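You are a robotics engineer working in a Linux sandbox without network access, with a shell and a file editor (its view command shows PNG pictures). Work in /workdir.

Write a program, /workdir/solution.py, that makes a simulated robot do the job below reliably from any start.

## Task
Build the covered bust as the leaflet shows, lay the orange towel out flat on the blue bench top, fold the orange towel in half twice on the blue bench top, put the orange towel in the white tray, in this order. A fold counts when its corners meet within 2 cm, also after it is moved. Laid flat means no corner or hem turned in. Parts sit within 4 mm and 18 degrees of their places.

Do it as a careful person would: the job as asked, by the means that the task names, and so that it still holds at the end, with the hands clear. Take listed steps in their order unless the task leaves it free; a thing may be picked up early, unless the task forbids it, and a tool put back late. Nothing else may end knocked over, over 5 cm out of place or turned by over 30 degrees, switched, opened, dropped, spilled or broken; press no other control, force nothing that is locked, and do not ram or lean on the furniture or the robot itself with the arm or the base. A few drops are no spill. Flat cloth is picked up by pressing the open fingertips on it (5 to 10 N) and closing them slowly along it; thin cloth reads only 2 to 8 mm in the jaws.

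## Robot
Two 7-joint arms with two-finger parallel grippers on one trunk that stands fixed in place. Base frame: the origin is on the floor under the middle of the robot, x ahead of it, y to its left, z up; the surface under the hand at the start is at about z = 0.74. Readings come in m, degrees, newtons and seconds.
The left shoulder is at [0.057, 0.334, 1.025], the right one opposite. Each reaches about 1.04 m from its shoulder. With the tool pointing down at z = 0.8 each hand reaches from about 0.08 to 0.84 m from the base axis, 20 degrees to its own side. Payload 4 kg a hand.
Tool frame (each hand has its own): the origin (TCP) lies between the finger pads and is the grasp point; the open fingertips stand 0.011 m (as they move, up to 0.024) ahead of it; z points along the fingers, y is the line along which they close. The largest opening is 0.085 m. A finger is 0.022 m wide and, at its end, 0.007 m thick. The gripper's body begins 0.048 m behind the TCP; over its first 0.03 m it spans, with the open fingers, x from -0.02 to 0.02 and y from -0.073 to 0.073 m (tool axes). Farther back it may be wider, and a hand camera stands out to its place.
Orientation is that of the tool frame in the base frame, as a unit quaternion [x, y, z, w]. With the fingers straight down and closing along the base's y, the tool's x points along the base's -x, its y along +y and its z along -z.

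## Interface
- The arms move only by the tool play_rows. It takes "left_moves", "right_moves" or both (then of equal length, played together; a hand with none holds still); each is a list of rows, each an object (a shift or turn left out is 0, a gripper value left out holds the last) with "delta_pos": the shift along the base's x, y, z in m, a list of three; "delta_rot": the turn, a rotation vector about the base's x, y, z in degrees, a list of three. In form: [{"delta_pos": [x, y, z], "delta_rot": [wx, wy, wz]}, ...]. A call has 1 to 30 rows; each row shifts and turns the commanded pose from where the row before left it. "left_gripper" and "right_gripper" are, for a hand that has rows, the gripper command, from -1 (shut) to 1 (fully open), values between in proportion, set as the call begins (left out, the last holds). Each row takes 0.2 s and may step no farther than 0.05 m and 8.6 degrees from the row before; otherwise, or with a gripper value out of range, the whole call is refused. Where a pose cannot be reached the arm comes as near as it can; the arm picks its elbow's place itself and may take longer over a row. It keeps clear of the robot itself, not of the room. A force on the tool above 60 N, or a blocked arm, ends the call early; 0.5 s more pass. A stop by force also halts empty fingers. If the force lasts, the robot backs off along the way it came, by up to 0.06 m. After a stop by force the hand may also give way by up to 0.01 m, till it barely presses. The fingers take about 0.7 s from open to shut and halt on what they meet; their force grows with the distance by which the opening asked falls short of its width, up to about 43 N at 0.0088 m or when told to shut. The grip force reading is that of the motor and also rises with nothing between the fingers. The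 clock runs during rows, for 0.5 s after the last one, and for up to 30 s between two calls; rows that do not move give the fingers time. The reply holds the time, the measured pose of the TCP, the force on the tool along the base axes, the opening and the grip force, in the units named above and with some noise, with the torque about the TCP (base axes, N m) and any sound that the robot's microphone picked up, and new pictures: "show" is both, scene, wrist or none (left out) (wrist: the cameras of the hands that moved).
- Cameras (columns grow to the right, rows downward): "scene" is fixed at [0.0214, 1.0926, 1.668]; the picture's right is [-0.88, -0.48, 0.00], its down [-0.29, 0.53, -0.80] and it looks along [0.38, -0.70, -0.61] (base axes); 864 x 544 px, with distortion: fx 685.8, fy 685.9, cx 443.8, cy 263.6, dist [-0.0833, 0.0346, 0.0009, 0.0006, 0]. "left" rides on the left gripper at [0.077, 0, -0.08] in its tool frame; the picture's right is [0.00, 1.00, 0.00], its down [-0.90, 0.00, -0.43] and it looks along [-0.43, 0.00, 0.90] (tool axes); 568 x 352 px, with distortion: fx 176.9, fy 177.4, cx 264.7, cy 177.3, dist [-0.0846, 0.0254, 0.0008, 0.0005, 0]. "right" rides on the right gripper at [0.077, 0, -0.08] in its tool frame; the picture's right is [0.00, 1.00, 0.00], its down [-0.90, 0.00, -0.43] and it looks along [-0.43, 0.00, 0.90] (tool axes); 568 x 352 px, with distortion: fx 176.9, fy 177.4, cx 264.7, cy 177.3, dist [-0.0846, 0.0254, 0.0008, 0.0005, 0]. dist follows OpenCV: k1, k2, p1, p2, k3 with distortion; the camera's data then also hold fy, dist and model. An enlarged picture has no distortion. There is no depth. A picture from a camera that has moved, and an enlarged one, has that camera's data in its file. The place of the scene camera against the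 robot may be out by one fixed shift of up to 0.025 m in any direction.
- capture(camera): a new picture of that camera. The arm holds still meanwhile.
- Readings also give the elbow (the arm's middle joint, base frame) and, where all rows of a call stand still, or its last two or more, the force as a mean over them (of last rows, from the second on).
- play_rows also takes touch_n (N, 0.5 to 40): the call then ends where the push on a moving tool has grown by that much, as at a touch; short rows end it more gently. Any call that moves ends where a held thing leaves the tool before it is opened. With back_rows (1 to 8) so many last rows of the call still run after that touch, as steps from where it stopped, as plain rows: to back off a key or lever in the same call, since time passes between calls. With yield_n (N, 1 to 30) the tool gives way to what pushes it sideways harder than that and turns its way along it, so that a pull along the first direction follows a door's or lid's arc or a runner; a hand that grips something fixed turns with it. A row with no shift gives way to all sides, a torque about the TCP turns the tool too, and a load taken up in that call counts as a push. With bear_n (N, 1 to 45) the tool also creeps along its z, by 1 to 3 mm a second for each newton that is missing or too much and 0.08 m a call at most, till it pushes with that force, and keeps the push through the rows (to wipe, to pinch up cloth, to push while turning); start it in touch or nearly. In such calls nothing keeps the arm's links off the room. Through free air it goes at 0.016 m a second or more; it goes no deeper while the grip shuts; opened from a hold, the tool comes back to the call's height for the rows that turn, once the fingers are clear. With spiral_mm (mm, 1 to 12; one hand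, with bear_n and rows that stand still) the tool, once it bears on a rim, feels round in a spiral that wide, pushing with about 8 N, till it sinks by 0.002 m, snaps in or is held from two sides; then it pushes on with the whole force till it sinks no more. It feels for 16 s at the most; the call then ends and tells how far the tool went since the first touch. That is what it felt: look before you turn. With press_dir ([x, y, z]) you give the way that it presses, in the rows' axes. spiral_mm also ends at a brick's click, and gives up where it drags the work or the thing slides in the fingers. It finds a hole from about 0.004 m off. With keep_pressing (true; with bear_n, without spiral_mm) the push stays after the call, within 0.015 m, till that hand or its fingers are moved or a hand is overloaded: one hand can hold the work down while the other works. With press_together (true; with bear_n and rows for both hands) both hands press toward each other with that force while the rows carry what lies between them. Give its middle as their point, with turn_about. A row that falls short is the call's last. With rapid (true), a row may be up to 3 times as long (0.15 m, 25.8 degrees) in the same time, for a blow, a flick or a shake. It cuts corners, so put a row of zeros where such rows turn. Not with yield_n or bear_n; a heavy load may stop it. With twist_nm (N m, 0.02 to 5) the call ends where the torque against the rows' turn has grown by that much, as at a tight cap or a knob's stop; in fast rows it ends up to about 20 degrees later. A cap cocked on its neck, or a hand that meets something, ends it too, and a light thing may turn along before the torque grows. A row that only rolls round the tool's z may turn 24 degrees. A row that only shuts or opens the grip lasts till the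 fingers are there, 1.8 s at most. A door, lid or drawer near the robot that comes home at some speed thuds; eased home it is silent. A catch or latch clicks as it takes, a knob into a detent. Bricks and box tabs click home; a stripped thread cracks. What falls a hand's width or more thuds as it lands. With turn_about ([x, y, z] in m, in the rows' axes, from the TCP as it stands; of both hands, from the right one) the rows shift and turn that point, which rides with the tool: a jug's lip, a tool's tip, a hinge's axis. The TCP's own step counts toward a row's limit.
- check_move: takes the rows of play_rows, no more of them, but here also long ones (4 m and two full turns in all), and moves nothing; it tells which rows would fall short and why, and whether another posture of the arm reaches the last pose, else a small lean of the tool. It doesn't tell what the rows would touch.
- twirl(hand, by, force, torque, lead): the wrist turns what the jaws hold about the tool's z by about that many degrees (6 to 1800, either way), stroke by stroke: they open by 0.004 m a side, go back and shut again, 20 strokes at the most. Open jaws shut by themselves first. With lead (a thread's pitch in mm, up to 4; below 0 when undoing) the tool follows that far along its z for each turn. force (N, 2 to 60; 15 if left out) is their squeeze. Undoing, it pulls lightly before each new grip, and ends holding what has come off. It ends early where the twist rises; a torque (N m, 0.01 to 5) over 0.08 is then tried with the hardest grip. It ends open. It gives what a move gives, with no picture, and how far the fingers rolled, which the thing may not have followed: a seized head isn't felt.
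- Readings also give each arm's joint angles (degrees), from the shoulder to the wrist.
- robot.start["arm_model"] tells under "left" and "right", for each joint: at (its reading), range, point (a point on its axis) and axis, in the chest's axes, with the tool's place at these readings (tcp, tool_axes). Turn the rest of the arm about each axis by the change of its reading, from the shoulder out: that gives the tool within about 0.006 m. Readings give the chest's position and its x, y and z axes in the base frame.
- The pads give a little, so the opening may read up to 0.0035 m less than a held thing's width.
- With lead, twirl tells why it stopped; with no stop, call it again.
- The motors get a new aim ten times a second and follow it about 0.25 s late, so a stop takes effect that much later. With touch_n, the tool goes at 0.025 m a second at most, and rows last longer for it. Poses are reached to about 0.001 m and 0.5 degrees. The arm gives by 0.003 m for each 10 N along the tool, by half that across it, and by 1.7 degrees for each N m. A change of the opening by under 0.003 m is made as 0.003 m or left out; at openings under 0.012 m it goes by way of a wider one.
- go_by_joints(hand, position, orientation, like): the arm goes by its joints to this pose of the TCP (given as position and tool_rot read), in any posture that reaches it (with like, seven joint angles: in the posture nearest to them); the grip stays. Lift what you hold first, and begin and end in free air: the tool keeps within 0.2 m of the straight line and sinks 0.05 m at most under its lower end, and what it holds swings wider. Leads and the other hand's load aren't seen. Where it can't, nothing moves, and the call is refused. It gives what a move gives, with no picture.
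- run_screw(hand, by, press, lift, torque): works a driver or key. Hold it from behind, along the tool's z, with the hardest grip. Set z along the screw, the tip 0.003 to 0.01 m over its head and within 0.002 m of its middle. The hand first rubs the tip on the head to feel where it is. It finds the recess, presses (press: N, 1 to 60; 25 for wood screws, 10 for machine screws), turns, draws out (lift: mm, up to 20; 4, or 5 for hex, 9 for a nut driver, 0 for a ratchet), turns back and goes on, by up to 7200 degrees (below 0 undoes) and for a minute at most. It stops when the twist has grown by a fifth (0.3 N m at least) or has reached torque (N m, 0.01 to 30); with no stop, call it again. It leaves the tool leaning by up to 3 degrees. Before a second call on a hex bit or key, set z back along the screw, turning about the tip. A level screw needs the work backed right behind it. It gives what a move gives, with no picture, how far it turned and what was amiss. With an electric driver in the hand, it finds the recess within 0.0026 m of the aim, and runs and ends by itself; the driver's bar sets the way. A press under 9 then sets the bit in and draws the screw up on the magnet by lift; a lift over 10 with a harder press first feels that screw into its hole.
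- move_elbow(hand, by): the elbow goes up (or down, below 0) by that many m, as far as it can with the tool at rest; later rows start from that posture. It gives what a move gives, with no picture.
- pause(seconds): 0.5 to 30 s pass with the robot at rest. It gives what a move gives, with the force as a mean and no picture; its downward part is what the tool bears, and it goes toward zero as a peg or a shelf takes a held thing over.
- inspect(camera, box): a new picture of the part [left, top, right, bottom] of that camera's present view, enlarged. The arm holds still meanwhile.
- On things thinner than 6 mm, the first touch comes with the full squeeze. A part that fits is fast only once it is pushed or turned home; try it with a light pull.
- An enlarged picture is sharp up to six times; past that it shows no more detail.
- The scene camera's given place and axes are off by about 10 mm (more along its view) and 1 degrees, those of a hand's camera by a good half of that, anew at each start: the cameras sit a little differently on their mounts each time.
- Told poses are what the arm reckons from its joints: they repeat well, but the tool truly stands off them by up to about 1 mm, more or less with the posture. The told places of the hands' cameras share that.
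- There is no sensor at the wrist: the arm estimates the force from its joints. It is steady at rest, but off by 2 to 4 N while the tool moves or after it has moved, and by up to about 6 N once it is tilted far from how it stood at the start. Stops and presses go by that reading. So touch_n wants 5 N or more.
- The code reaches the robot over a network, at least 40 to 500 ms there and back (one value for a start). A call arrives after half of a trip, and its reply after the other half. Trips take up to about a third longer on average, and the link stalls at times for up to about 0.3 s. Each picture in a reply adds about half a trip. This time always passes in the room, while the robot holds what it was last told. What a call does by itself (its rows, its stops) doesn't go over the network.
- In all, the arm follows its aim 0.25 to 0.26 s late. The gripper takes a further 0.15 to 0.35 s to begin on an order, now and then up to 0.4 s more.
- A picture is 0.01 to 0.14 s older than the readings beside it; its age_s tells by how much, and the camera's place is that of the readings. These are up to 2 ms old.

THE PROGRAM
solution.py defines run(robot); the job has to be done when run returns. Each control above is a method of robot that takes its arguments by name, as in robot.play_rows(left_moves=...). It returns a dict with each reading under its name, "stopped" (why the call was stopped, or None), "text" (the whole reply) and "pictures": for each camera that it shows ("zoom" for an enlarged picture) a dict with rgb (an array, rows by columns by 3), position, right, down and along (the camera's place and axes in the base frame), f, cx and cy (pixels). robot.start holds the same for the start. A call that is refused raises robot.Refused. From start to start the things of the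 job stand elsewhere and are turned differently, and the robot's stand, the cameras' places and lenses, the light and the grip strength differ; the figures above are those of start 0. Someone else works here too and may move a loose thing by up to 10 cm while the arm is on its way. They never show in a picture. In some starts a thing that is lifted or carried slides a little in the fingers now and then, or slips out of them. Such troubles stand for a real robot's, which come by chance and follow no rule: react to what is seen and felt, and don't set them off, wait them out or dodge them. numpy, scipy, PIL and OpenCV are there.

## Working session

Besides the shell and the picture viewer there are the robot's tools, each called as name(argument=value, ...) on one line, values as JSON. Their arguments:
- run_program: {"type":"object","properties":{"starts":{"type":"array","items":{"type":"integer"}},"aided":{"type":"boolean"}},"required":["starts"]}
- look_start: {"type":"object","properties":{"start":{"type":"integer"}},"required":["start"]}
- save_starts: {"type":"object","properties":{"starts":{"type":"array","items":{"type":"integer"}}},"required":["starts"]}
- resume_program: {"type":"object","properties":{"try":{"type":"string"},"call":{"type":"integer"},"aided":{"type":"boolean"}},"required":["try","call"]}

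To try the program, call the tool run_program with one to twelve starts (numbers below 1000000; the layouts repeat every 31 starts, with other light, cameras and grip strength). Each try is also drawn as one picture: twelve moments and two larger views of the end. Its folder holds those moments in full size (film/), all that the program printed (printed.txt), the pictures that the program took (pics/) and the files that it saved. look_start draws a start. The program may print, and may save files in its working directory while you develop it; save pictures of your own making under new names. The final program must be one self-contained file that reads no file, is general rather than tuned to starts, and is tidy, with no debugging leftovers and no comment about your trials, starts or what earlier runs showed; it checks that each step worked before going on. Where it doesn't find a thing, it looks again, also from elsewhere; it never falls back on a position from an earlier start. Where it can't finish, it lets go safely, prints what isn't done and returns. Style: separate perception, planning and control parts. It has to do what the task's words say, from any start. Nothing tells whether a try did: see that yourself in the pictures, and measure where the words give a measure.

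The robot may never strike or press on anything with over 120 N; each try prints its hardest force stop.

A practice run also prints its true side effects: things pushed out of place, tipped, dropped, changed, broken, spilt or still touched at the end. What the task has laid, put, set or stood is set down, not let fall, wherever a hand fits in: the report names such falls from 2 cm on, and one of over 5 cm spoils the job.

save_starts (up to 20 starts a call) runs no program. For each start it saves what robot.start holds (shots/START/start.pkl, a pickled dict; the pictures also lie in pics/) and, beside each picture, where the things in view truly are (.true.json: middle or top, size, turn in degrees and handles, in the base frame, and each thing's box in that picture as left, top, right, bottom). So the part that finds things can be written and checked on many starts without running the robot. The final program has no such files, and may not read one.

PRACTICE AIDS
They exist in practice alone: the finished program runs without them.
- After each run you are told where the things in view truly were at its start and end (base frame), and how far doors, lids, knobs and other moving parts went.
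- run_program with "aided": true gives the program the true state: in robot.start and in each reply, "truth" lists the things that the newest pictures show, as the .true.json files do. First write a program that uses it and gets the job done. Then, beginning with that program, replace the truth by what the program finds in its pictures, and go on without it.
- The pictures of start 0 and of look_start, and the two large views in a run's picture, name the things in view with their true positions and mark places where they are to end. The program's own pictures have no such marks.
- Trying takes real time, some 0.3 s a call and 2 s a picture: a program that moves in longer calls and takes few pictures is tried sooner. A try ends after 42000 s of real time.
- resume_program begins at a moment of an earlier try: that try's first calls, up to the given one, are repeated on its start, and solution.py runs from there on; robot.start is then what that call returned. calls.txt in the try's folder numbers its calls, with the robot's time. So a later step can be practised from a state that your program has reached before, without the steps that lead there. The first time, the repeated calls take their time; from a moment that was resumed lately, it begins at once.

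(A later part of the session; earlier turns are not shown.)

View /workdir/view/a.png

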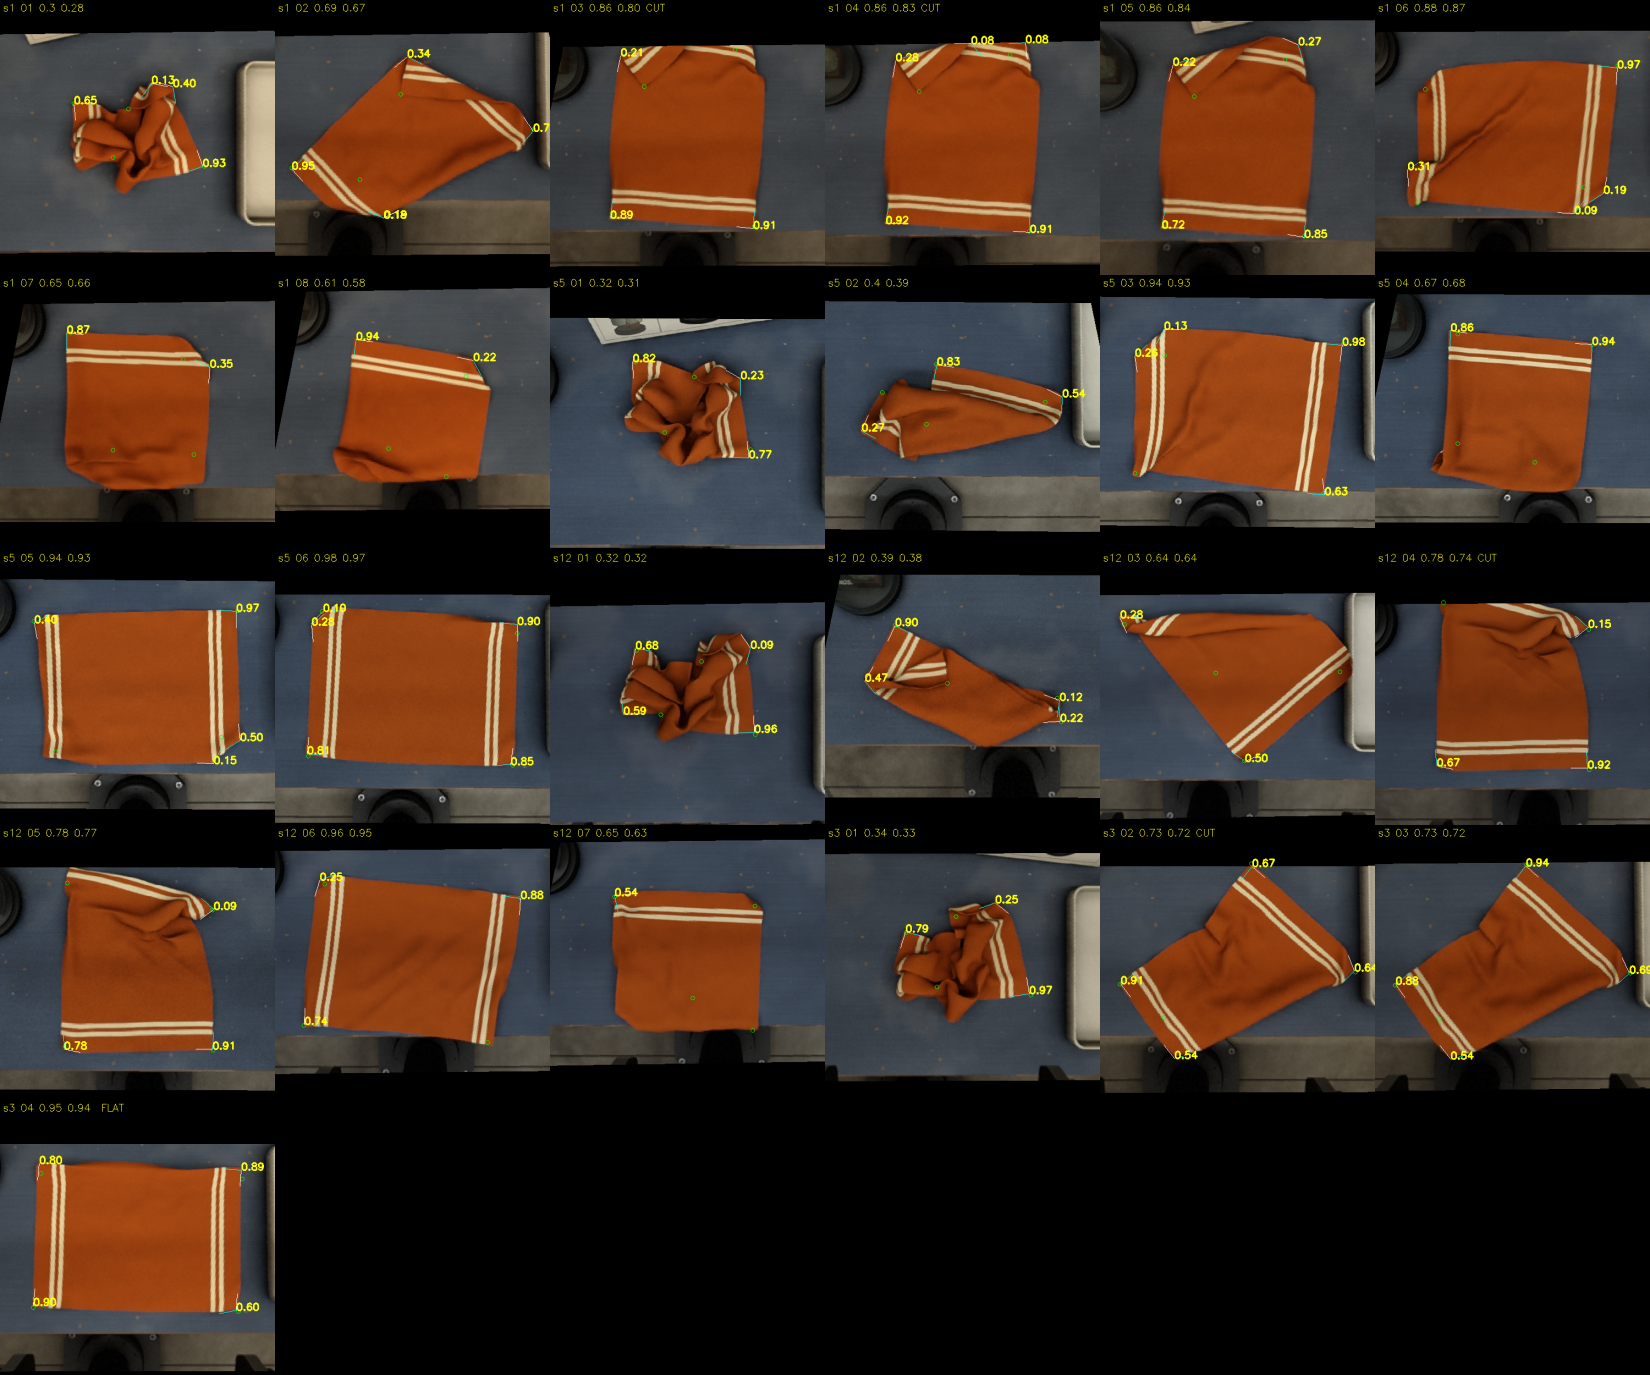

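```bash
cd /workdir; ls; wc -l src/*.py; cat mk.sh; ls runs | tail -20
```

```text
dev
mk.sh
pics
runs
shots
solution.py
src
start0
tools
view
   71 src/00_head.py
  142 src/10_camera.py
  217 src/20_things.py
   89 src/25_bench.py
  102 src/30_cloth.py
  228 src/40_plan.py
  173 src/45_cloth_plan.py
  150 src/50_control.py
   72 src/55_work.py
  244 src/60_bust.py
  168 src/70_towel.py
 1656 total
#!/bin/bash
cd /workdir; cat src/*.py > dev/sol.py; cat src/*.py dev/dbg.py > solution.py; for f in "$@"; do cat dev/$f.py >> solution.py; done; python3 -c "import ast;ast.parse(open('solution.py').read())"
018_start2
018_start6
019_start0
019_start12
019_start3
019_start7
020_start1
021_start0
021_start12
021_start3
021_start5
022_start0
022_start12
022_start3
022_start5
023_start1
023_start12
023_start3
023_start5
023_start7
```

```bash
cd /workdir; cat src/00_head.py src/10_camera.py src/25_bench.py src/30_cloth.py
```

```text
"""Build the covered dog bust, spread and fold the orange towel, and put it in the white tray.

The file has four parts:
  perception  turns the hand cameras' pictures into places and shapes,
  planning    chooses grasps and paths from those,
  control     moves the arms and reads them,
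  job         runs the steps in their order and checks each of them.
Lengths are in metres and angles in degrees, in the robot's base frame.
"""
from collections import namedtuple
from functools import cached_property
from itertools import combinations, islice, product

import cv2
import numpy as np
from scipy.ndimage import maximum_filter1d
from scipy.optimize import least_squares
from scipy.spatial import ConvexHull, cKDTree
from scipy.spatial.transform import Rotation

BENCH_Z = 0.74
SIDE = {"left": 1, "right": -1}
UP = np.array([0.0, 0.0, 1.0])


class Trouble(Exception):
    """A step that cannot be finished."""


def wrap(angle, period=360.0):
    return (angle + period / 2) % period - period / 2


def heading(vector):
    return float(np.degrees(np.arctan2(vector[1], vector[0])))


def direction(angle):
    return np.array([np.cos(np.radians(angle)), np.sin(np.radians(angle))])


def turned(points, angle):
    """Points (x, y or x, y, z) turned about the vertical."""
    points = np.array(points, float)
    c, s = direction(angle)
    points[..., :2] = points[..., :2] @ np.array([[c, s], [-s, c]])
    return points


def unit(vector):
    return vector / max(np.linalg.norm(vector), 1e-9)


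def at_height(xy, height):
    """The point that lies so high over the bench."""
    return np.array([xy[0], xy[1], BENCH_Z + height])


def tool_rotation(attitude):
    """Attitude is (yaw, lean to x, lean to y); all zero has the fingers down, closing along y."""
    yaw, lean_x, lean_y = attitude
    return (Rotation.from_rotvec([lean_y, -lean_x, 0], degrees=True)
            * Rotation.from_euler("z", yaw, degrees=True) * Rotation.from_quat([0, 1, 0, 0]))


def tool_attitude(rotation, near_yaw):
    x, y, z = rotation.apply(UP)
    lean = np.degrees(np.arctan2(np.hypot(x, y), -z)) * unit(np.array([x, y]))
    yaw = heading((Rotation.from_rotvec([-lean[1], lean[0], 0], degrees=True) * rotation).apply([-1, 0, 0]))
    return np.array([near_yaw + wrap(yaw - near_yaw), *lean])


# ======================================================================================
# Perception: cameras
# ======================================================================================

CAMERA_PLACE = np.array([0.077, 0.0, -0.08])
CAMERA_AXES = np.array([[0.0, -0.903, -0.43], [1.0, 0.0, 0.0], [0.0, -0.43, 0.903]])

# Tests on redness, yellowness and lightness against the bench top.
MATERIALS = {
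    "bench": lambda red, yellow, light: (yellow < 0.06) & (red < 0.06),
    "clear": lambda red, yellow, light: (yellow < 0.17) & (red < 0.08),
    "tint": lambda red, yellow, light: (yellow - red > 0.055) & (red < 0.07) & (yellow < 0.22),
    "stone": lambda red, yellow, light: ((yellow - red > 0.105) & (yellow > 0.17) & (red > 0.05) & (red < 0.3)
                                         & (light > -1.0)),
    "black": lambda red, yellow, light: (red > 0.08) & (red < 0.3) & (yellow - red < 0.14) & (light < 0.1),
    "white": lambda red, yellow, light: (red > 0.08) & (red < 0.3) & (yellow - red < 0.14) & (light > 0.4),
    "wood": lambda red, yellow, light: (red > 0.3) & (yellow < 0.9) & (yellow - red < 0.2),
    "brass": lambda red, yellow, light: (yellow > 0.7) & (red < 0.6 * yellow),
    "orange": lambda red, yellow, light: (red > 0.6) & (yellow > 0.8),
    "cloth": lambda red, yellow, light: (red > 0.43) & (yellow > 0.42),
    "stripe": lambda red, yellow, light: (red <= 0.43) & (yellow > 0.2) & (light > 0.1),
}


def disc(width):
    return cv2.getStructuringElement(cv2.MORPH_ELLIPSE, (width, width))


class View:
    """An enlarged picture of a hand camera, corrected for the camera's seat on its mount and its colour cast."""

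    def __init__(self, picture, mount, bench_tone=0.0):
        self.picture, self.bench_tone = picture, bench_tone
        self.rgb = np.ascontiguousarray(picture["rgb"], np.uint8)
        self.f = picture["f"]
        self.middle = np.array([picture["cx"], picture["cy"]])
        told = np.stack([picture["right"], picture["down"], picture["along"]], axis=1)
        self.origin = np.asarray(picture["position"]) + told @ mount[:3]
        self.axes = told @ Rotation.from_rotvec(mount[3:]).as_matrix()

    @cached_property
    def tone(self):
        """Logarithms of red over green, green over blue and brightness, each less the bench's."""
        red, green, blue = np.log(cv2.GaussianBlur(self.rgb.astype(np.float32), (0, 0), 1.2) + 3).transpose(2, 0, 1)
        return np.dstack([red - green, green - blue, green]) - np.float32(self.bench_tone)

    def shows(self, material, least=5):
        """Mask of the patches of that material that are at least so many pixels wide."""
        mask = MATERIALS[material](*self.tone.transpose(2, 0, 1)).astype(np.uint8)
        return cv2.morphologyEx(mask, cv2.MORPH_OPEN, disc(least))

    def project(self, points):
        local = (np.asarray(points) - self.origin) @ self.axes
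        return local[..., :2] / np.maximum(local[..., 2:], 1e-3) * self.f + self.middle

    def rays(self, pixels):
        flat = (np.asarray(pixels) - self.middle) / self.f
        rays = np.concatenate([flat, np.ones_like(flat[..., :1])], axis=-1) @ self.axes.T
        return rays / np.linalg.norm(rays, axis=-1, keepdims=True)

    def pixel_size(self, point):
        return (point - self.origin) @ self.axes[:, 2] / self.f

    def on_level(self, pixels, height=0.0):
        """Where the pixels' rays meet the level so high over the bench."""
        rays = self.rays(pixels)
        return self.origin[:2] + rays[..., :2] * (BENCH_Z + height - self.origin[2]) / rays[..., 2:]


def find_bench_tone(pictures):
    """The commonest tone among the bluer pixels, which is that of the bench top."""
    tones = np.concatenate([View(picture, np.zeros(6)).tone[::6, ::6].reshape(-1, 3) for picture in pictures])
    blueness = -tones[:, :2].sum(axis=1)
    return np.median(tones[blueness > np.percentile(blueness, 85) - 0.08], axis=0)


def find_specks(rgb):
    """Pixels of the small light marks on a plain surface."""
    plain = cv2.medianBlur(rgb, 21).astype(np.float32)
    window = np.ones((15, 15), np.uint8)
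    spread = (cv2.dilate(plain, window) - cv2.erode(plain, window)) / (plain + 15)
    even = spread.max(axis=2) < 0.16
    if not even.any():
        return np.zeros((0, 2))
    lift = (cv2.GaussianBlur(rgb[..., 0].astype(np.float32), (0, 0), 1.0) - plain[..., 0]) / (plain[..., 0] + 15)
    limit = max(0.09, 7 * np.median(np.abs(lift[even])))
    count, labels, stats, _ = cv2.connectedComponentsWithStats((lift > limit).astype(np.uint8))
    specks = []
    for label in range(1, count):
        left, top, width, height, area = stats[label]
        if not 3 <= area <= 200 or max(width, height) > 20:
            continue
        v, u = np.nonzero(labels[top:top + height, left:left + width] == label)
        v, u = v + top, u + left
        if even[v, u].all() and min(u.min(), v.min()) > 0 and u.max() < rgb.shape[1] - 1 and v.max() < rgb.shape[0] - 1:
            weight = np.maximum(lift[v, u] - 0.4 * lift[v, u].max(), 0)
            specks.append([u @ weight / weight.sum(), v @ weight / weight.sum()])
    return np.reshape(specks, (-1, 2))


def fit_mount(stations):
    """The camera's shift and turn on its mount that make the bench's specks agree from all stations.

    A station is a list of pictures from one pose. Where too few specks agree, the camera is taken to sit as told.
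    """
    seen = [[(picture, find_specks(np.ascontiguousarray(picture["rgb"], np.uint8))) for picture in pictures]
            for pictures in stations]
    seen = [station for station in seen if sum(len(specks) for _, specks in station) >= 5]
    couples = [(i, j) for i in range(len(seen)) for j in range(i)]

    def places(mount):
        return [np.concatenate([View(picture, mount).on_level(specks) for picture, specks in station])
                for station in seen]

    def misfit(mount):
        spots = places(mount)
        gaps = np.concatenate([(spots[i][a] - spots[j][b]).ravel() for i, j, a, b in matches])
        return np.r_[gaps / 0.0005, mount[:3] / 0.005, mount[3:] / 0.01]

    mount, matches = np.zeros(6), []
    spots = places(mount)
    for i, j in couples:
        shifts = spots[i][:, None] - spots[j][None]
        a, b = np.nonzero(np.linalg.norm(shifts, axis=2) < 0.035)
        if len(a):
            agree = np.linalg.norm(shifts[a, b][:, None] - shifts[a, b][None], axis=2) < 0.003
            best = agree[agree.sum(axis=1).argmax()]
            if best.sum() >= 7:
                matches.append((i, j, a[best], b[best]))
    if len(matches) < 3:
        return np.zeros(6)
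    for gate in (0.004, 0.003, 0.002):
        mount = least_squares(misfit, mount, loss="cauchy", x_scale=0.001).x
        spots, matches = places(mount), []
        for i, j in couples:
            gaps, nearest = cKDTree(spots[j]).query(spots[i])
            matches.append((i, j, np.nonzero(gaps < gate)[0], nearest[gaps < gate]))
    if sum(len(match[2]) for match in matches) < 40:
        return np.zeros(6)
    return least_squares(misfit, mount, loss="soft_l1", x_scale=0.001).x

# ======================================================================================
# Perception: the plan of the bench
# ======================================================================================


class Grid:
    """A raster over the bench; rows run along x and columns along y."""

    def __init__(self, low, high, cell):
        self.low, self.cell = np.array(low, float), cell
        self.shape = tuple(np.round((np.array(high) - self.low) / cell).astype(int))

    def spots(self, mask):
        return self.low + np.argwhere(mask) * self.cell

    def outline(self, contour):
        return self.low + contour.reshape(-1, 2)[:, ::-1] * self.cell

    def sample(self, image, spots):
        cells = np.clip(np.round((np.asarray(spots) - self.low) / self.cell).astype(int), 0, np.array(self.shape) - 1)
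        return image[cells[..., 0], cells[..., 1]]

    def disc(self, width):
        return disc(int(width / self.cell) | 1)

    def draw(self, view, image, height=0.0):
        """What the view's image shows on the level so high over the bench."""
        basis = np.c_[[0, self.cell, 0], [self.cell, 0, 0], at_height(self.low, height) - view.origin]
        matrix = np.array([[view.f, 0, view.middle[0]], [0, view.f, view.middle[1]], [0, 0, 1]]) @ view.axes.T @ basis
        drawn = cv2.warpPerspective(image, matrix, self.shape[::-1], flags=cv2.WARP_INVERSE_MAP | cv2.INTER_NEAREST)
        rows, columns = np.ogrid[:self.shape[0], :self.shape[1]]
        drawn[matrix[2, 0] * columns + matrix[2, 1] * rows + matrix[2, 2] < 0.02] = 0
        return drawn

    def share(self, views, material, height=0.0):
        """For each cell, the share of the views that take it in and show that material there."""
        seen = sum(self.draw(view, np.ones(view.rgb.shape[:2], np.uint8), height) for view in views)
        return sum(self.draw(view, view.shows(material), height) for view in views) / np.maximum(seen, 1)


class BenchPlan:
    """Where the bench top, the tray, the leaflet and the towel are."""

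    def __init__(self, views):
        self.views = views
        self.grid = grid = Grid((0.15, -0.95), (1.25, 0.95), 0.005)
        bare = cv2.morphologyEx((grid.share(views, "clear") > 0.15).astype(np.uint8), cv2.MORPH_OPEN, disc(5))
        if not bare.any():
            raise Trouble("the bench top was not found")
        self.top = cv2.fillPoly(np.zeros_like(bare), [cv2.convexHull(max(contours_of(bare), key=cv2.contourArea))], 1)
        self.towel = self.top & (grid.share(views, "orange", 0.01) > 0.5)
        white = grid.share(views, "white", 0.015)
        pale = white + grid.share(views, "stone", 0.015)
        covered = cv2.morphologyEx(self.top & (1 - bare) & (white > 0.3), cv2.MORPH_CLOSE, grid.disc(0.02))
        self.tray, self.in_tray = None, np.zeros_like(bare)
        solid = cv2.morphologyEx(self.top & (1 - bare) & (pale > 0.6), cv2.MORPH_CLOSE, grid.disc(0.01))
        solid = cv2.morphologyEx(solid, cv2.MORPH_OPEN, grid.disc(0.08))
        for contour in contours_of(solid):
            middle, sides, angle = cv2.minAreaRect(grid.outline(contour).astype(np.float32))
            if np.abs(np.sort(sides) - [0.23, 0.28]).max() < 0.04 and cv2.contourArea(contour) * grid.cell ** 2 > 0.05:
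                self.tray = np.r_[middle, angle + 90 * (sides[0] < sides[1])]
                self.in_tray = cv2.dilate(cv2.fillPoly(np.zeros_like(bare), [contour], 1), grid.disc(0.03))
        self.leaflet = np.zeros_like(bare)
        for contour in contours_of(cv2.morphologyEx(covered & (1 - self.in_tray), cv2.MORPH_OPEN, grid.disc(0.015))):
            if cv2.contourArea(contour) * grid.cell ** 2 > 0.008:
                cv2.fillPoly(self.leaflet, [contour], 1)

    def columns(self):
        """The leaflet and the tray as obstacles. The leaflet leans back from its foot."""
        rim = [self.grid.outline(contour[::4]) for contour in contours_of(self.leaflet)]
        columns = [[*spot, 0.012, BENCH_Z + 0.27] for spots in rim for spot in spots]
        if self.tray is not None:
            spots = placed([[x, y, 0] for x in np.linspace(-0.12, 0.12, 7) for y in np.linspace(-0.095, 0.095, 6)], self.tray)
            columns += [[*spot[:2], 0.025, BENCH_Z + 0.03] for spot in spots]
        return np.reshape(columns, (-1, 4))

    def room(self, spots):
        """How far the spots are from the bench's edge and from the towel."""
        free = self.top & (1 - self.towel)
        return self.grid.sample(cv2.distanceTransform(free, cv2.DIST_L2, 5), spots) * self.grid.cell

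    def patches(self, material):
        """The middles of the small patches of that material on the bench."""
        mask = cv2.erode(self.top, disc(5)) & (self.grid.share(self.views, material, 0.015) > 0.5)
        mask &= 1 - (self.in_tray | cv2.dilate(self.leaflet, disc(3)))
        return [self.grid.outline(contour).mean(axis=0) for contour in contours_of(cv2.morphologyEx(mask, cv2.MORPH_OPEN, disc(3)))
                if 0.0003 < cv2.contourArea(contour) * self.grid.cell ** 2 < 0.005]


# ======================================================================================
# Perception: the towel
# ======================================================================================

TOWEL_WIDTH, TOWEL_LENGTH = 0.275, 0.38  # the stripes run beside the short hems
# hems: the directions of the two edges that leave the tip; striped: which of them has the stripes beside it;
# score: how much it looks like one of the towel's own corners rather than the end of a fold
Corner = namedtuple("Corner", "tip hems striped score")


class Cloth:
    """The towel's outline and stripes, as a view from above shows them."""

    def __init__(self, view, near, height=0.002):
        self.grid = grid = Grid(near[:2] - 0.35, near[:2] + 0.35, 0.001)
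        orange, stripes = (grid.draw(view, view.shows(material, 1), height) for material in ("cloth", "stripe"))
        body = cv2.morphologyEx(orange, cv2.MORPH_OPEN, grid.disc(0.008))
        near_body = cv2.dilate(cv2.morphologyEx(body, cv2.MORPH_CLOSE, grid.disc(0.045)), grid.disc(0.01))
        patches = contours_of(cv2.medianBlur(cv2.morphologyEx((orange | stripes) & near_body, cv2.MORPH_CLOSE, disc(5)), 3))
        patch = max(patches, key=cv2.contourArea, default=np.zeros((1, 1, 2), np.int32))
        self.mask = cv2.fillPoly(np.zeros_like(orange), [patch], 1)
        self.stripes = self.mask & stripes
        self.outline = grid.outline(patch)
        self.area = self.mask.sum() * grid.cell ** 2
        self.middle = grid.spots(self.mask).mean(axis=0)
        in_sight = cv2.erode(grid.draw(view, np.ones(view.rgb.shape[:2], np.uint8), height), disc(9), borderValue=0)
        self.whole = bool(grid.sample(in_sight, self.outline).all())

    def edge(self, index, way, start, end):
        """The outline's points between those distances from one of its points, going that way round."""
        points = self.outline[(index + way * np.arange(int(2 * end / self.grid.cell))) % len(self.outline)]
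        far = np.maximum.accumulate(np.linalg.norm(points - points[0], axis=1))
        return points[(far >= min(start, far[-1])) & (far <= end)]

    @cached_property
    def corners(self):
        """The points of the outline, the likest to one of the towel's own corners first."""
        ahead, behind = (np.roll(self.outline, steps, axis=0) for steps in (-18, 18))
        bulge = np.linalg.norm((ahead + behind) / 2 - self.outline, axis=1) * self.grid.sample(self.mask, (ahead + behind) / 2)
        peaks = np.nonzero((bulge > 0.007) & (bulge == maximum_filter1d(bulge, 31, mode="wrap")))[0]
        peaks = peaks[np.diff(peaks, prepend=-9) > 8]
        return sorted(map(self.corner_at, peaks), key=lambda corner: -corner.score)

    def corner_at(self, index):
        tip = self.outline[index]
        edges = [self.edge(index, way, 0.004, 0.026) for way in (1, -1)]
        hems = np.array([unit(edge[len(edge) // 2:].mean(axis=0) - edge[:len(edge) // 2 + 1].mean(axis=0)) for edge in edges])
        bend = np.degrees(np.arccos(np.clip(hems[0] @ hems[1], -1, 1)))
        blunt = 0.0
        if 30 < bend < 150:
            reach = np.linalg.solve(np.c_[hems[0], -hems[1]], edges[1].mean(axis=0) - edges[0].mean(axis=0))[0]
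            blunt = np.linalg.norm(edges[0].mean(axis=0) + reach * hems[0] - tip)

        def striped(along, inside):
            spots = np.array(list(product(np.linspace(*along, 12), np.linspace(*inside, 12))))
            return [self.grid.sample(self.stripes, tip + spots @ order).mean() for order in (hems, hems[::-1])]

        crossing = striped((0.022, 0.05), (0.004, 0.022))
        score = (np.exp(-((bend - 90) / 35) ** 2 - (blunt / 0.008) ** 2) * min(max(crossing) / 0.35 + 0.05, 1)
                 * (1 - min(crossing)) ** 2 * (1 - striped((0.002, 0.018), (0.002, 0.018))[0]) ** 4)
        return Corner(tip, hems, int(np.argmin(crossing)), float(score))

    def hem_from(self, corner, hem):
        """The outline from the corner on for as long as it runs smoothly, and so still is that hem."""
        index = np.linalg.norm(self.outline - corner.tip, axis=1).argmin()
        points = self.edge(index, 1 - 2 * hem, 0, TOWEL_WIDTH)[::6]
        ways = np.array([heading(b - a) for a, b in zip(points, points[3:])]) - heading(corner.hems[hem])
        kinks = (np.abs(wrap(ways[3:] - ways[:-3])) > 28) | (np.abs(wrap(ways[3:])) > 45)
        return points[:np.argmax(np.r_[kinks, True]) + 4]

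    def quadrilateral(self):
        """The four corners in which the outline's straightened sides meet, and how far the outline is off them."""
        corners = cv2.boxPoints(cv2.minAreaRect(self.outline.astype(np.float32))).astype(float)
        for _ in range(3):
            gaps = np.array([distance_to_segment(self.outline, a, b) for a, b in zip(corners, np.roll(corners, -1, axis=0))])
            sides = [self.outline[gaps.argmin(axis=0) == side].astype(np.float32) for side in range(4)]
            if min(map(len, sides)) < 20:
                return corners, np.inf
            lines = [cv2.fitLine(side, cv2.DIST_L1, 0, 1e-4, 1e-4).reshape(2, 2) for side in sides]
            corners = np.array([a[1] + a[0] * np.linalg.lstsq(np.c_[a[0], -b[0]], b[1] - a[1], rcond=None)[0][0]
                                for a, b in zip(lines[-1:] + lines[:-1], lines)])
        return corners, max(gaps.min(axis=0).max(), cKDTree(self.outline).query(corners)[0].max())

    def lies_flat(self):
        corners, misfit = self.quadrilateral()
        sides = np.sort(np.linalg.norm(corners - np.roll(corners, 1, axis=0), axis=1))
        return misfit < 0.009 and np.abs(sides - np.repeat([TOWEL_WIDTH, TOWEL_LENGTH], 2)).max() < 0.014

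    def still_at(self, view, spot):
        """Whether a later view shows the towel round that spot as this one did."""
        spots = spot + np.array(list(product(np.linspace(-0.035, 0.035, 15), repeat=2)))
        orange, bare = (self.grid.sample(self.grid.draw(view, mask, 0.004), spots)
                        for mask in (view.shows("cloth"), view.shows("bench") & (view.tone[..., 2] > -0.6)))
        changed = np.where(self.grid.sample(self.mask, spots), bare, orange)
        return changed.mean() < 0.2


def distance_to_segment(points, start, end):
    shares = np.clip((points - start) @ (end - start) / max((end - start) @ (end - start), 1e-12), 0, 1)
    return np.linalg.norm(points - start - shares[:, None] * (end - start), axis=1)
```

```bash
cd /workdir; cat src/45_cloth_plan.py src/70_towel.py
```

```text
# ======================================================================================
# Planning: pinches of the towel and the paths that lay it
# ======================================================================================

PINCH_OPENING = 0.038
PINCH_DEPTH = 0.035
PINCH_INSET = 0.013
HEM_MARGIN = 0.025
SHUT_FINGERTIP = 0.0238
# spot: where the fingers meet, which is where the inner one comes down; inward: from the edge into the cloth
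Pinch = namedtuple("Pinch", "spot inward")
# front: the x of the bench's front edge; middle: the y about which the towel is laid
Site = namedtuple("Site", "front middle")


def find_site(plan, columns):
    """The strip of the bench, from its front edge on, that has room for the open towel and suits both arms best."""
    spots = plan.grid.spots(plan.top)
    front = spots[np.abs(spots[:, 1]) < 0.1, 0].min()
    beside = columns[columns[:, 0] - columns[:, 2] < front + TOWEL_WIDTH + 0.02]
    middles = np.arange(-0.3, 0.2, 0.005)
    gaps = np.abs(middles[:, None] - beside[:, 1]) - beside[:, 2] - TOWEL_LENGTH / 2 - 0.2 * (beside[:, 3] - BENCH_Z)
    return Site(front, middles[np.argmax(np.minimum(gaps.min(axis=1, initial=1.0), 0.04) - 0.1 * np.abs(middles))])


def fingertips_at(spot, attitude, height=0.0):
    """The waypoint that puts the lowest edge of the fingertips at that spot and height."""
    along = tool_rotation(attitude).apply(UP)
    return at_height(spot, height + 0.011 * np.linalg.norm(along[:2])) - along * SHUT_FINGERTIP, attitude


def raised(waypoint, by):
    return waypoint[0] + by * UP, waypoint[1]


def hand_over(hand, spot, height, yaw, lean=(0.0, 0.0)):
    """The waypoint with the fingertips there, leaned further if the arm's length asks for it."""
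    azimuth = heading(spot - SHOULDER[hand][:2])
    yaw = azimuth + SIDE[hand] * np.clip(SIDE[hand] * (yaw - azimuth), 20, 305)
    attitude = leaned_to_reach(hand, *fingertips_at(spot, np.r_[yaw, lean], height))[1]
    return fingertips_at(spot, attitude, height)


def pinch_waypoints(hand, pinch, columns):
    """The ways (cost, waypoint) in which the hand can make the pinch with both fingertips level."""
    for turn, pitch in product((90, -90), range(-40, 41, 8)):
        yaw = heading(pinch.inward) + turn
        waypoint = fingertips_at(pinch.spot, unwound(hand, at_height(pinch.spot, 0), np.r_[yaw, pitch * direction(yaw)]))
        start = waypoint[0] - np.r_[pinch.inward, 0] * PINCH_OPENING / 2, waypoint[1]
        if (reachable(hand, *start) and reachable(hand, *raised(start, 0.05))
                and min(clearance(end, hand_balls(PINCH_OPENING), columns) for end in (start, waypoint)) > 0.003):
            yield abs(pitch) / 8, waypoint


def corner_pinch(corner, hem=None):
    """A pinch across the corner's tip, or else square to that one of its hems."""
    if hem is None:
        inward = unit(corner.hems.sum(axis=0))
        return Pinch(corner.tip + (PINCH_DEPTH + 0.008) * inward, inward)
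    along, other = corner.hems[hem], corner.hems[1 - hem]
    inward = unit(other - (other @ along) * along)
    return Pinch(corner.tip + PINCH_INSET * along + PINCH_DEPTH * other, inward)


def on_the_bench(pinch, site):
    return min(pinch.spot[0], pinch.spot[0] - PINCH_OPENING * pinch.inward[0]) > site.front + 0.002


def hem_pinches(cloth):
    """Pairs of pinches on what may be one hem, each with its worth: at both its corners, or at one and farther along."""
    pairs = []
    for one, two in combinations(cloth.corners, 2):
        length, line = np.linalg.norm(two.tip - one.tip), unit(two.tip - one.tip)
        hems = np.argmax(one.hems @ line), np.argmin(two.hems @ line)
        askew = np.degrees(np.arccos(np.clip([one.hems[hems[0]] @ line, -two.hems[hems[1]] @ line], -1, 1)))
        short = hems[0] == one.striped, hems[1] == two.striped
        full = TOWEL_WIDTH if short[0] else TOWEL_LENGTH
        worth = (np.sqrt(one.score * two.score) * np.exp(-(askew @ askew) / 50 ** 2)
                 * np.interp(length / full, [0.5, 0.7, 0.9, 1.04, 1.1], [0, 0.6, 1, 1, 0])
                 * (0.1 if short[0] != short[1] else 0.8 if short[0] else 1) * (1 if hems[0] != hems[1] else 0.5))
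        pairs.append((worth, [corner_pinch(one, hems[0]), corner_pinch(two, hems[1])]))
    for corner, hem in product(cloth.corners, (0, 1)):
        points = cloth.hem_from(corner, hem)
        length = np.linalg.norm(points[-1] - corner.tip)
        if length > 0.14:
            first = corner_pinch(corner, hem)
            inward = turned(unit(points[-1] - points[-6]), 90)
            inward *= np.sign(inward @ first.inward)
            worth = corner.score * np.interp(length, [0.14, 0.25], [0.28, 0.38])
            pairs.append((worth, [first, Pinch(points[-3] + PINCH_DEPTH * inward, inward)]))
    return pairs


def gap_between(waypoints):
    """The least gap between the two hands."""
    balls = hand_balls(PINCH_OPENING)
    left, right = (position + tool_rotation(attitude).apply(balls[:, :3]) for position, attitude in waypoints)
    return (np.linalg.norm(left[:, None] - right, axis=2) - balls[:, 3] - balls[:, 3:]).min()


def hoisting_paths(holds, site):
    """Paths that take two pinches {hand: (pinch, waypoint)} up and side by side, with the pads facing the robot."""
    left, right = (holds[hand][0].spot for hand in SIDE)
    span, swing = np.linalg.norm(left - right), wrap(90 - heading(left - right))
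    start, end = (left + right) / 2, np.array([site.front + 0.1, site.middle])
    paths = {hand: [] for hand in SIDE}
    for (hand, side), share in product(SIDE.items(), np.linspace(0, 1, 5)):
        pinch, (_, attitude) = holds[hand]
        turn = swing + wrap(-heading(pinch.inward) - swing, 180)
        spot = start + share * (end - start) + side * span / 2 * direction(90 - (1 - share) * swing)
        paths[hand].append(hand_over(hand, spot, 0.08 + 0.24 * share, attitude[0] + share * turn, (1 - share) * attitude[1:]))
    return paths


def two_hand_holds(pinches, columns, paths_from):
    """Holds {hand: (pinch, waypoint)} of two pinches and the paths on from them, the handiest first."""
    options = []
    for order in (pinches, pinches[::-1]):
        crossing = abs(wrap(heading(order[0].spot - order[1].spot) - 90))
        for ways in product(*(pinch_waypoints(hand, pinch, columns) for hand, pinch in zip(SIDE, order))):
            gap = gap_between([waypoint for _, waypoint in ways])
            if crossing < 115 and gap > 0.012:
                holds = {hand: (pinch, waypoint) for hand, pinch, (_, waypoint) in zip(SIDE, order, ways)}
                options.append((sum(cost for cost, _ in ways) + crossing / 30 - 50 * min(gap, 0.06), holds))
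    for _, holds in sorted(options, key=lambda option: option[0]):
        paths = paths_from(holds)
        if (all(reachable(hand, *waypoint) for hand in SIDE for waypoint in paths[hand])
                and min(map(gap_between, zip(*paths.values()))) > 0.012):
            yield holds, paths


def forward_paths(site, span, yaws):
    """Paths that lay a hanging sheet by drawing it up over the bench's front edge."""
    end = HEM_MARGIN + TOWEL_WIDTH - PINCH_DEPTH
    course = [(-0.05, 0.28), (-0.05, 0.09), (0.03, 0.04), (0.14, 0.03), (end - 0.03, 0.02), (end, 0.005)]
    return {hand: [hand_over(hand, np.array([site.front + ahead, site.middle + side * span / 2]), height, yaws[hand])
                   for ahead, height in course] for hand, side in SIDE.items()}


def sideways_paths(site, span, yaws, swing, way, lean):
    """Paths that swing a hanging sheet round by that angle and lay it across the bench, toward that side of y."""
    x = site.front + HEM_MARGIN + PINCH_INSET + max(span, 0.2) / 2
    course = [(0.5, -0.08, 0.37), (0.9, -0.17, 0.37), (1, -0.18, 0.33), (1, -0.11, 0.27), (1, 0, 0.16), (1, 0.12, 0.03), (1, 0.165, 0.005)]
    return {hand: [hand_over(hand, [x, site.middle + way * ahead] + side * span / 2 * direction(90 + share * swing),
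                             height, yaws[hand] + share * swing, (0, -side * share * lean))
                   for share, ahead, height in course] for hand, side in SIDE.items()}


def trailing_path(hand, start, middle, site):
    """The path that hangs the towel from one pinch and then lays it across the bench toward the hand's own side."""
    yaw, x = SIDE[hand] * 180, site.front + 0.125
    end = site.middle + (0.27 if hand == "left" else -0.16)
    above = [(middle + start[0][:2]) / 2, (middle + [x, site.middle]) / 2]
    return [raised(start, 0.06), hand_over(hand, above[0], 0.2, (2 * start[1][0] + yaw) / 3),
            hand_over(hand, above[1], 0.4, (start[1][0] + 2 * yaw) / 3),
            *(hand_over(hand, (x, end - SIDE[hand] * back), height, yaw)
              for back, height in ((0.43, 0.45), (0.42, 0.4), (0.35, 0.32), (0.2, 0.16), (0.07, 0.03), (0, 0.005)))]


def one_hand_holds(cloth, site, columns):
    """Holds (hand, pinch, waypoint) by which to hang the towel, those at its own corners first."""
    pinches = [(corner.score, corner_pinch(corner)) for corner in cloth.corners]
    for point in cloth.outline[::40]:
        inward = unit(cloth.middle - point)
        pinches.append((np.linalg.norm(cloth.middle - point) - 0.3, Pinch(point + PINCH_DEPTH * inward, inward)))
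    options = []
    for (score, pinch), hand in product(pinches, SIDE):
        for cost, waypoint in pinch_waypoints(hand, pinch, columns) if on_the_bench(pinch, site) else ():
            trails = SIDE[hand] * turned(pinch.inward, SIDE[hand] * 180 - waypoint[1][0])[1] < 0
            options.append((cost - 10 * score - 2 * trails, hand, pinch, waypoint))
    return [option[1:] for option in sorted(options, key=lambda option: option[0])]


# ======================================================================================
# Job: the towel
# ======================================================================================


class Towel:
    """Lays the towel out flat, folds it twice and puts it in the tray."""

    def __init__(self, place):
        self.place, self.arms = place, place.arms
        self.site = find_site(place.plan, place.obstacles())
        self.near = np.array([self.site.front + 0.22, self.site.middle])
        debug(f'site {self.site}')

    def see(self):
        """The towel from above, with the other hand out of the way."""
        arms = self.arms
        for distance in (0.45, 0.45, 0.55, 0.45):
            hand, target = "left" if self.near[1] > 0 else "right", at_height(self.near, 0)
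            outward = unit((target - SHOULDER[hand])[:2])
            goals = [viewpoint(target, np.r_[SIDE[hand] * 180, [10, 0] + lean * outward], distance, 10) for lean in range(0, 45, 5)]
            goal = {**HOME, hand: next((goal for goal in goals if reachable(hand, *goal)), goals[-1])}
            arms.follow({each: [leaned_to_reach(each, np.r_[arms.position(each)[:2], max(arms.position(each)[2], 1.0)],
                                                arms.attitude(each)), goal[each]] for each in SIDE}, opening=FULL_OPENING, rest=1)
            view = arms.look(hand, target, 0.45 * distance)
            cloth = Cloth(view, self.near)
            debug_view(view, cloth)
            if cloth.area > 0.006:
                self.near = (cloth.outline.min(axis=0) + cloth.outline.max(axis=0)) / 2
                if cloth.whole:
                    return cloth
            else:
                self.place.survey(SURVEY[:3])
                if self.place.plan.towel.any():
                    self.near = np.median(self.place.plan.grid.spots(self.place.plan.towel), axis=0)
        if cloth.area <= 0.006:
            raise Trouble("the towel was not found")
        return cloth

    def holding(self, hands):
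        return all(self.arms.width(hand) > 0.0008 for hand in hands)

    @staticmethod
    def approach(holds):
        """Paths from high above down to where the open fingers are about to touch."""
        paths = {}
        for hand, (pinch, (position, attitude)) in holds.items():
            start = position - np.r_[pinch.inward, 0] * PINCH_OPENING / 2, attitude
            paths[hand] = [leaned_to_reach(hand, *raised(start, by)) for by in (0.24, 0.11, 0.04, 0.007)]
        return paths

    def take(self, cloth, holds):
        """Pinch the towel. False, with the hands clear again, if it has been moved or was not caught."""
        arms, paths = self.arms, self.approach(holds)
        for idle in SIDE.keys() - holds.keys():
            arms.go(idle, *HOME[idle])
        if not arms.follow({hand: path[:2] for hand, path in paths.items()}, opening=PINCH_OPENING, rest=1):
            debug('hover short')
            arms.go_home()
            return False
        hand, (pinch, _) = next(iter(holds.items()))
        if not cloth.still_at(arms.look(hand, at_height(pinch.spot, 0), 0.06), pinch.spot):
            debug('towel moved')
            return False
        if arms.follow({hand: path[2:] for hand, path in paths.items()}, step=0.014):
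            arms.pinch({hand: pinch.inward for hand, (pinch, _) in holds.items()}, PINCH_OPENING)
            debug(f'pinched {[(hand, holds[hand][1][1], arms.width(hand), 1000 * (arms.position(hand) - holds[hand][1][0])) for hand in holds]}')
            if all(arms.width(hand) > 0.0014 for hand in holds):
                return True
        self.let_go(dict.fromkeys(holds, np.zeros(2)))
        return False

    def let_go(self, outwards):
        """Open the hands {hand: outward} so that the inner fingers stay, stroke the pinched fold out and rise."""
        arms, opening, stroke = self.arms, 0.024, 0.035
        shifts = {hand: np.r_[outward, 0] for hand, outward in outwards.items()}
        arms.follow({hand: [(arms.position(hand) + shift * opening / 2, None)] for hand, shift in shifts.items()},
                    step=0.008, opening=opening, rest=1)
        arms.follow({hand: [(arms.position(hand) + shift * stroke + by * UP, None) for by in (0, 0.06)]
                     for hand, shift in shifts.items()}, step=0.01)

    def trail(self, hand, middle):
        """Hang the towel from the hand and lay it across the bench. The other hand goes out of the way first."""
        arms = self.arms
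        for idle in SIDE.keys() - {hand}:
            arms.follow({idle: [raised(arms.waypoint(idle), 0.01), HOME[idle]]}, opening=FULL_OPENING)
        path = trailing_path(hand, arms.waypoint(hand), middle, self.site)
        done = arms.follow({hand: path}, step=0.022, turn=6)
        debug(f'trailed {hand} {done} {arms.width(hand)}')
        self.near = arms.position(hand)[:2] - [0, SIDE[hand] * 0.2] if done else self.near
        self.let_go({hand: np.array([0, SIDE[hand]])})

    def stretch(self):
        """Draw the hands apart until the cloth between them is taut. Returns the span just short of that."""
        arms, step = self.arms, 0.008
        arms.grip(SIDE, 0, rest=3)
        slack, pulls = arms.tension(), []
        while self.holding(SIDE):
            span = np.linalg.norm(arms.position("left") - arms.position("right"))
            if span > 1.04 * TOWEL_LENGTH or arms.tension() - slack > 5:
                debug(f'stretched {span:.3f} {np.array(pulls)} {[arms.width(hand) for hand in SIDE]}')
                return span - step
            arms.follow({hand: [(arms.position(hand) + [0, side * step / 2, 0], None)] for hand, side in SIDE.items()}, rest=2)
            pulls.append(arms.tension() - slack)
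        return np.inf

    def lay(self, span, inward):
        """Lay the sheet that hangs between the hands, with its long side across the bench."""
        arms, site = self.arms, self.site
        paths, outward = forward_paths(site, span, arms.yaw), np.array([1, 0])
        if span < 0.8 * TOWEL_LENGTH:
            options = sorted(product((90, -90, 65, -65), (1, -1), (15, 30, 40)),
                             key=lambda o: o[2] - abs(o[0]) + 20 * o[1] * turned(inward, o[0])[1] - 3 * o[1])
            for swing, way, lean in options:
                sideways = sideways_paths(site, span, arms.yaw, swing, way, lean)
                if all(reachable(hand, *waypoint) for hand in SIDE for waypoint in sideways[hand]) and arms.can_follow(sideways):
                    paths, outward = sideways, np.array([0, way])
                    debug(f'sideways {swing} {way} {lean} #{options.index((swing, way, lean))}')
                    break
        done = arms.follow(paths, step=0.022, turn=6)
        debug(f'laid inward {inward} outward {outward} {done}')
        if done:
            self.let_go(dict.fromkeys(SIDE, outward))
            self.near = np.array([site.front + 0.16, site.middle])
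        return done

    def lay_by_hem(self, cloth, pinches):
        """Take the towel at both ends of a hem and lay it. False if the arms cannot do that."""
        arms, site = self.arms, self.site
        options = two_hand_holds(pinches, self.place.obstacles(), lambda holds: hoisting_paths(holds, site))
        for holds, paths in islice(options, 20):
            if arms.can_follow({hand: path[::3] + paths[hand] for hand, path in self.approach(holds).items()}):
                break
        else:
            return False
        if not self.take(cloth, holds):
            return True
        span = self.stretch() if arms.follow(paths, step=0.025, turn=6) else np.inf
        pinch, (_, attitude) = holds["left"]
        inward = turned(pinch.inward, arms.yaw["left"] - attitude[0])
        if span < TOWEL_LENGTH and self.lay(span, inward):
            return True
        holder = max(SIDE, key=arms.width)
        if self.holding([holder]):
            self.trail(holder, arms.position(holder)[:2])
        return True

    def spread(self):
        """Lay the towel out flat: by a hem where both its corners show, else by one corner so that they come to show."""
        for _ in range(TRIES):
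            cloth = self.see()
            if cloth.lies_flat():
                return cloth
            pairs = sorted(((worth, pinches) for worth, pinches in hem_pinches(cloth)
                            if worth > 0.15 and all(on_the_bench(pinch, self.site) for pinch in pinches)),
                           key=lambda pair: 0.5 * (pair[1][0].spot[0] + pair[1][1].spot[0]) - pair[0])
            debug(f'pairs {[(round(float(odds), 2), np.round(1000 * np.r_[p[0].spot, p[1].spot]).astype(int).tolist()) for odds, p in pairs[:3]]}')
            if any(self.lay_by_hem(cloth, pinches) for _, pinches in pairs):
                continue
            for hand, pinch, waypoint in one_hand_holds(cloth, self.site, self.place.obstacles())[:12]:
                holds = {hand: (pinch, waypoint)}
                if self.arms.can_follow({hand: self.approach(holds)[hand]}):
                    if self.take(cloth, holds):
                        self.trail(hand, cloth.middle)
                    break
        raise Trouble("the towel could not be laid out flat")
```

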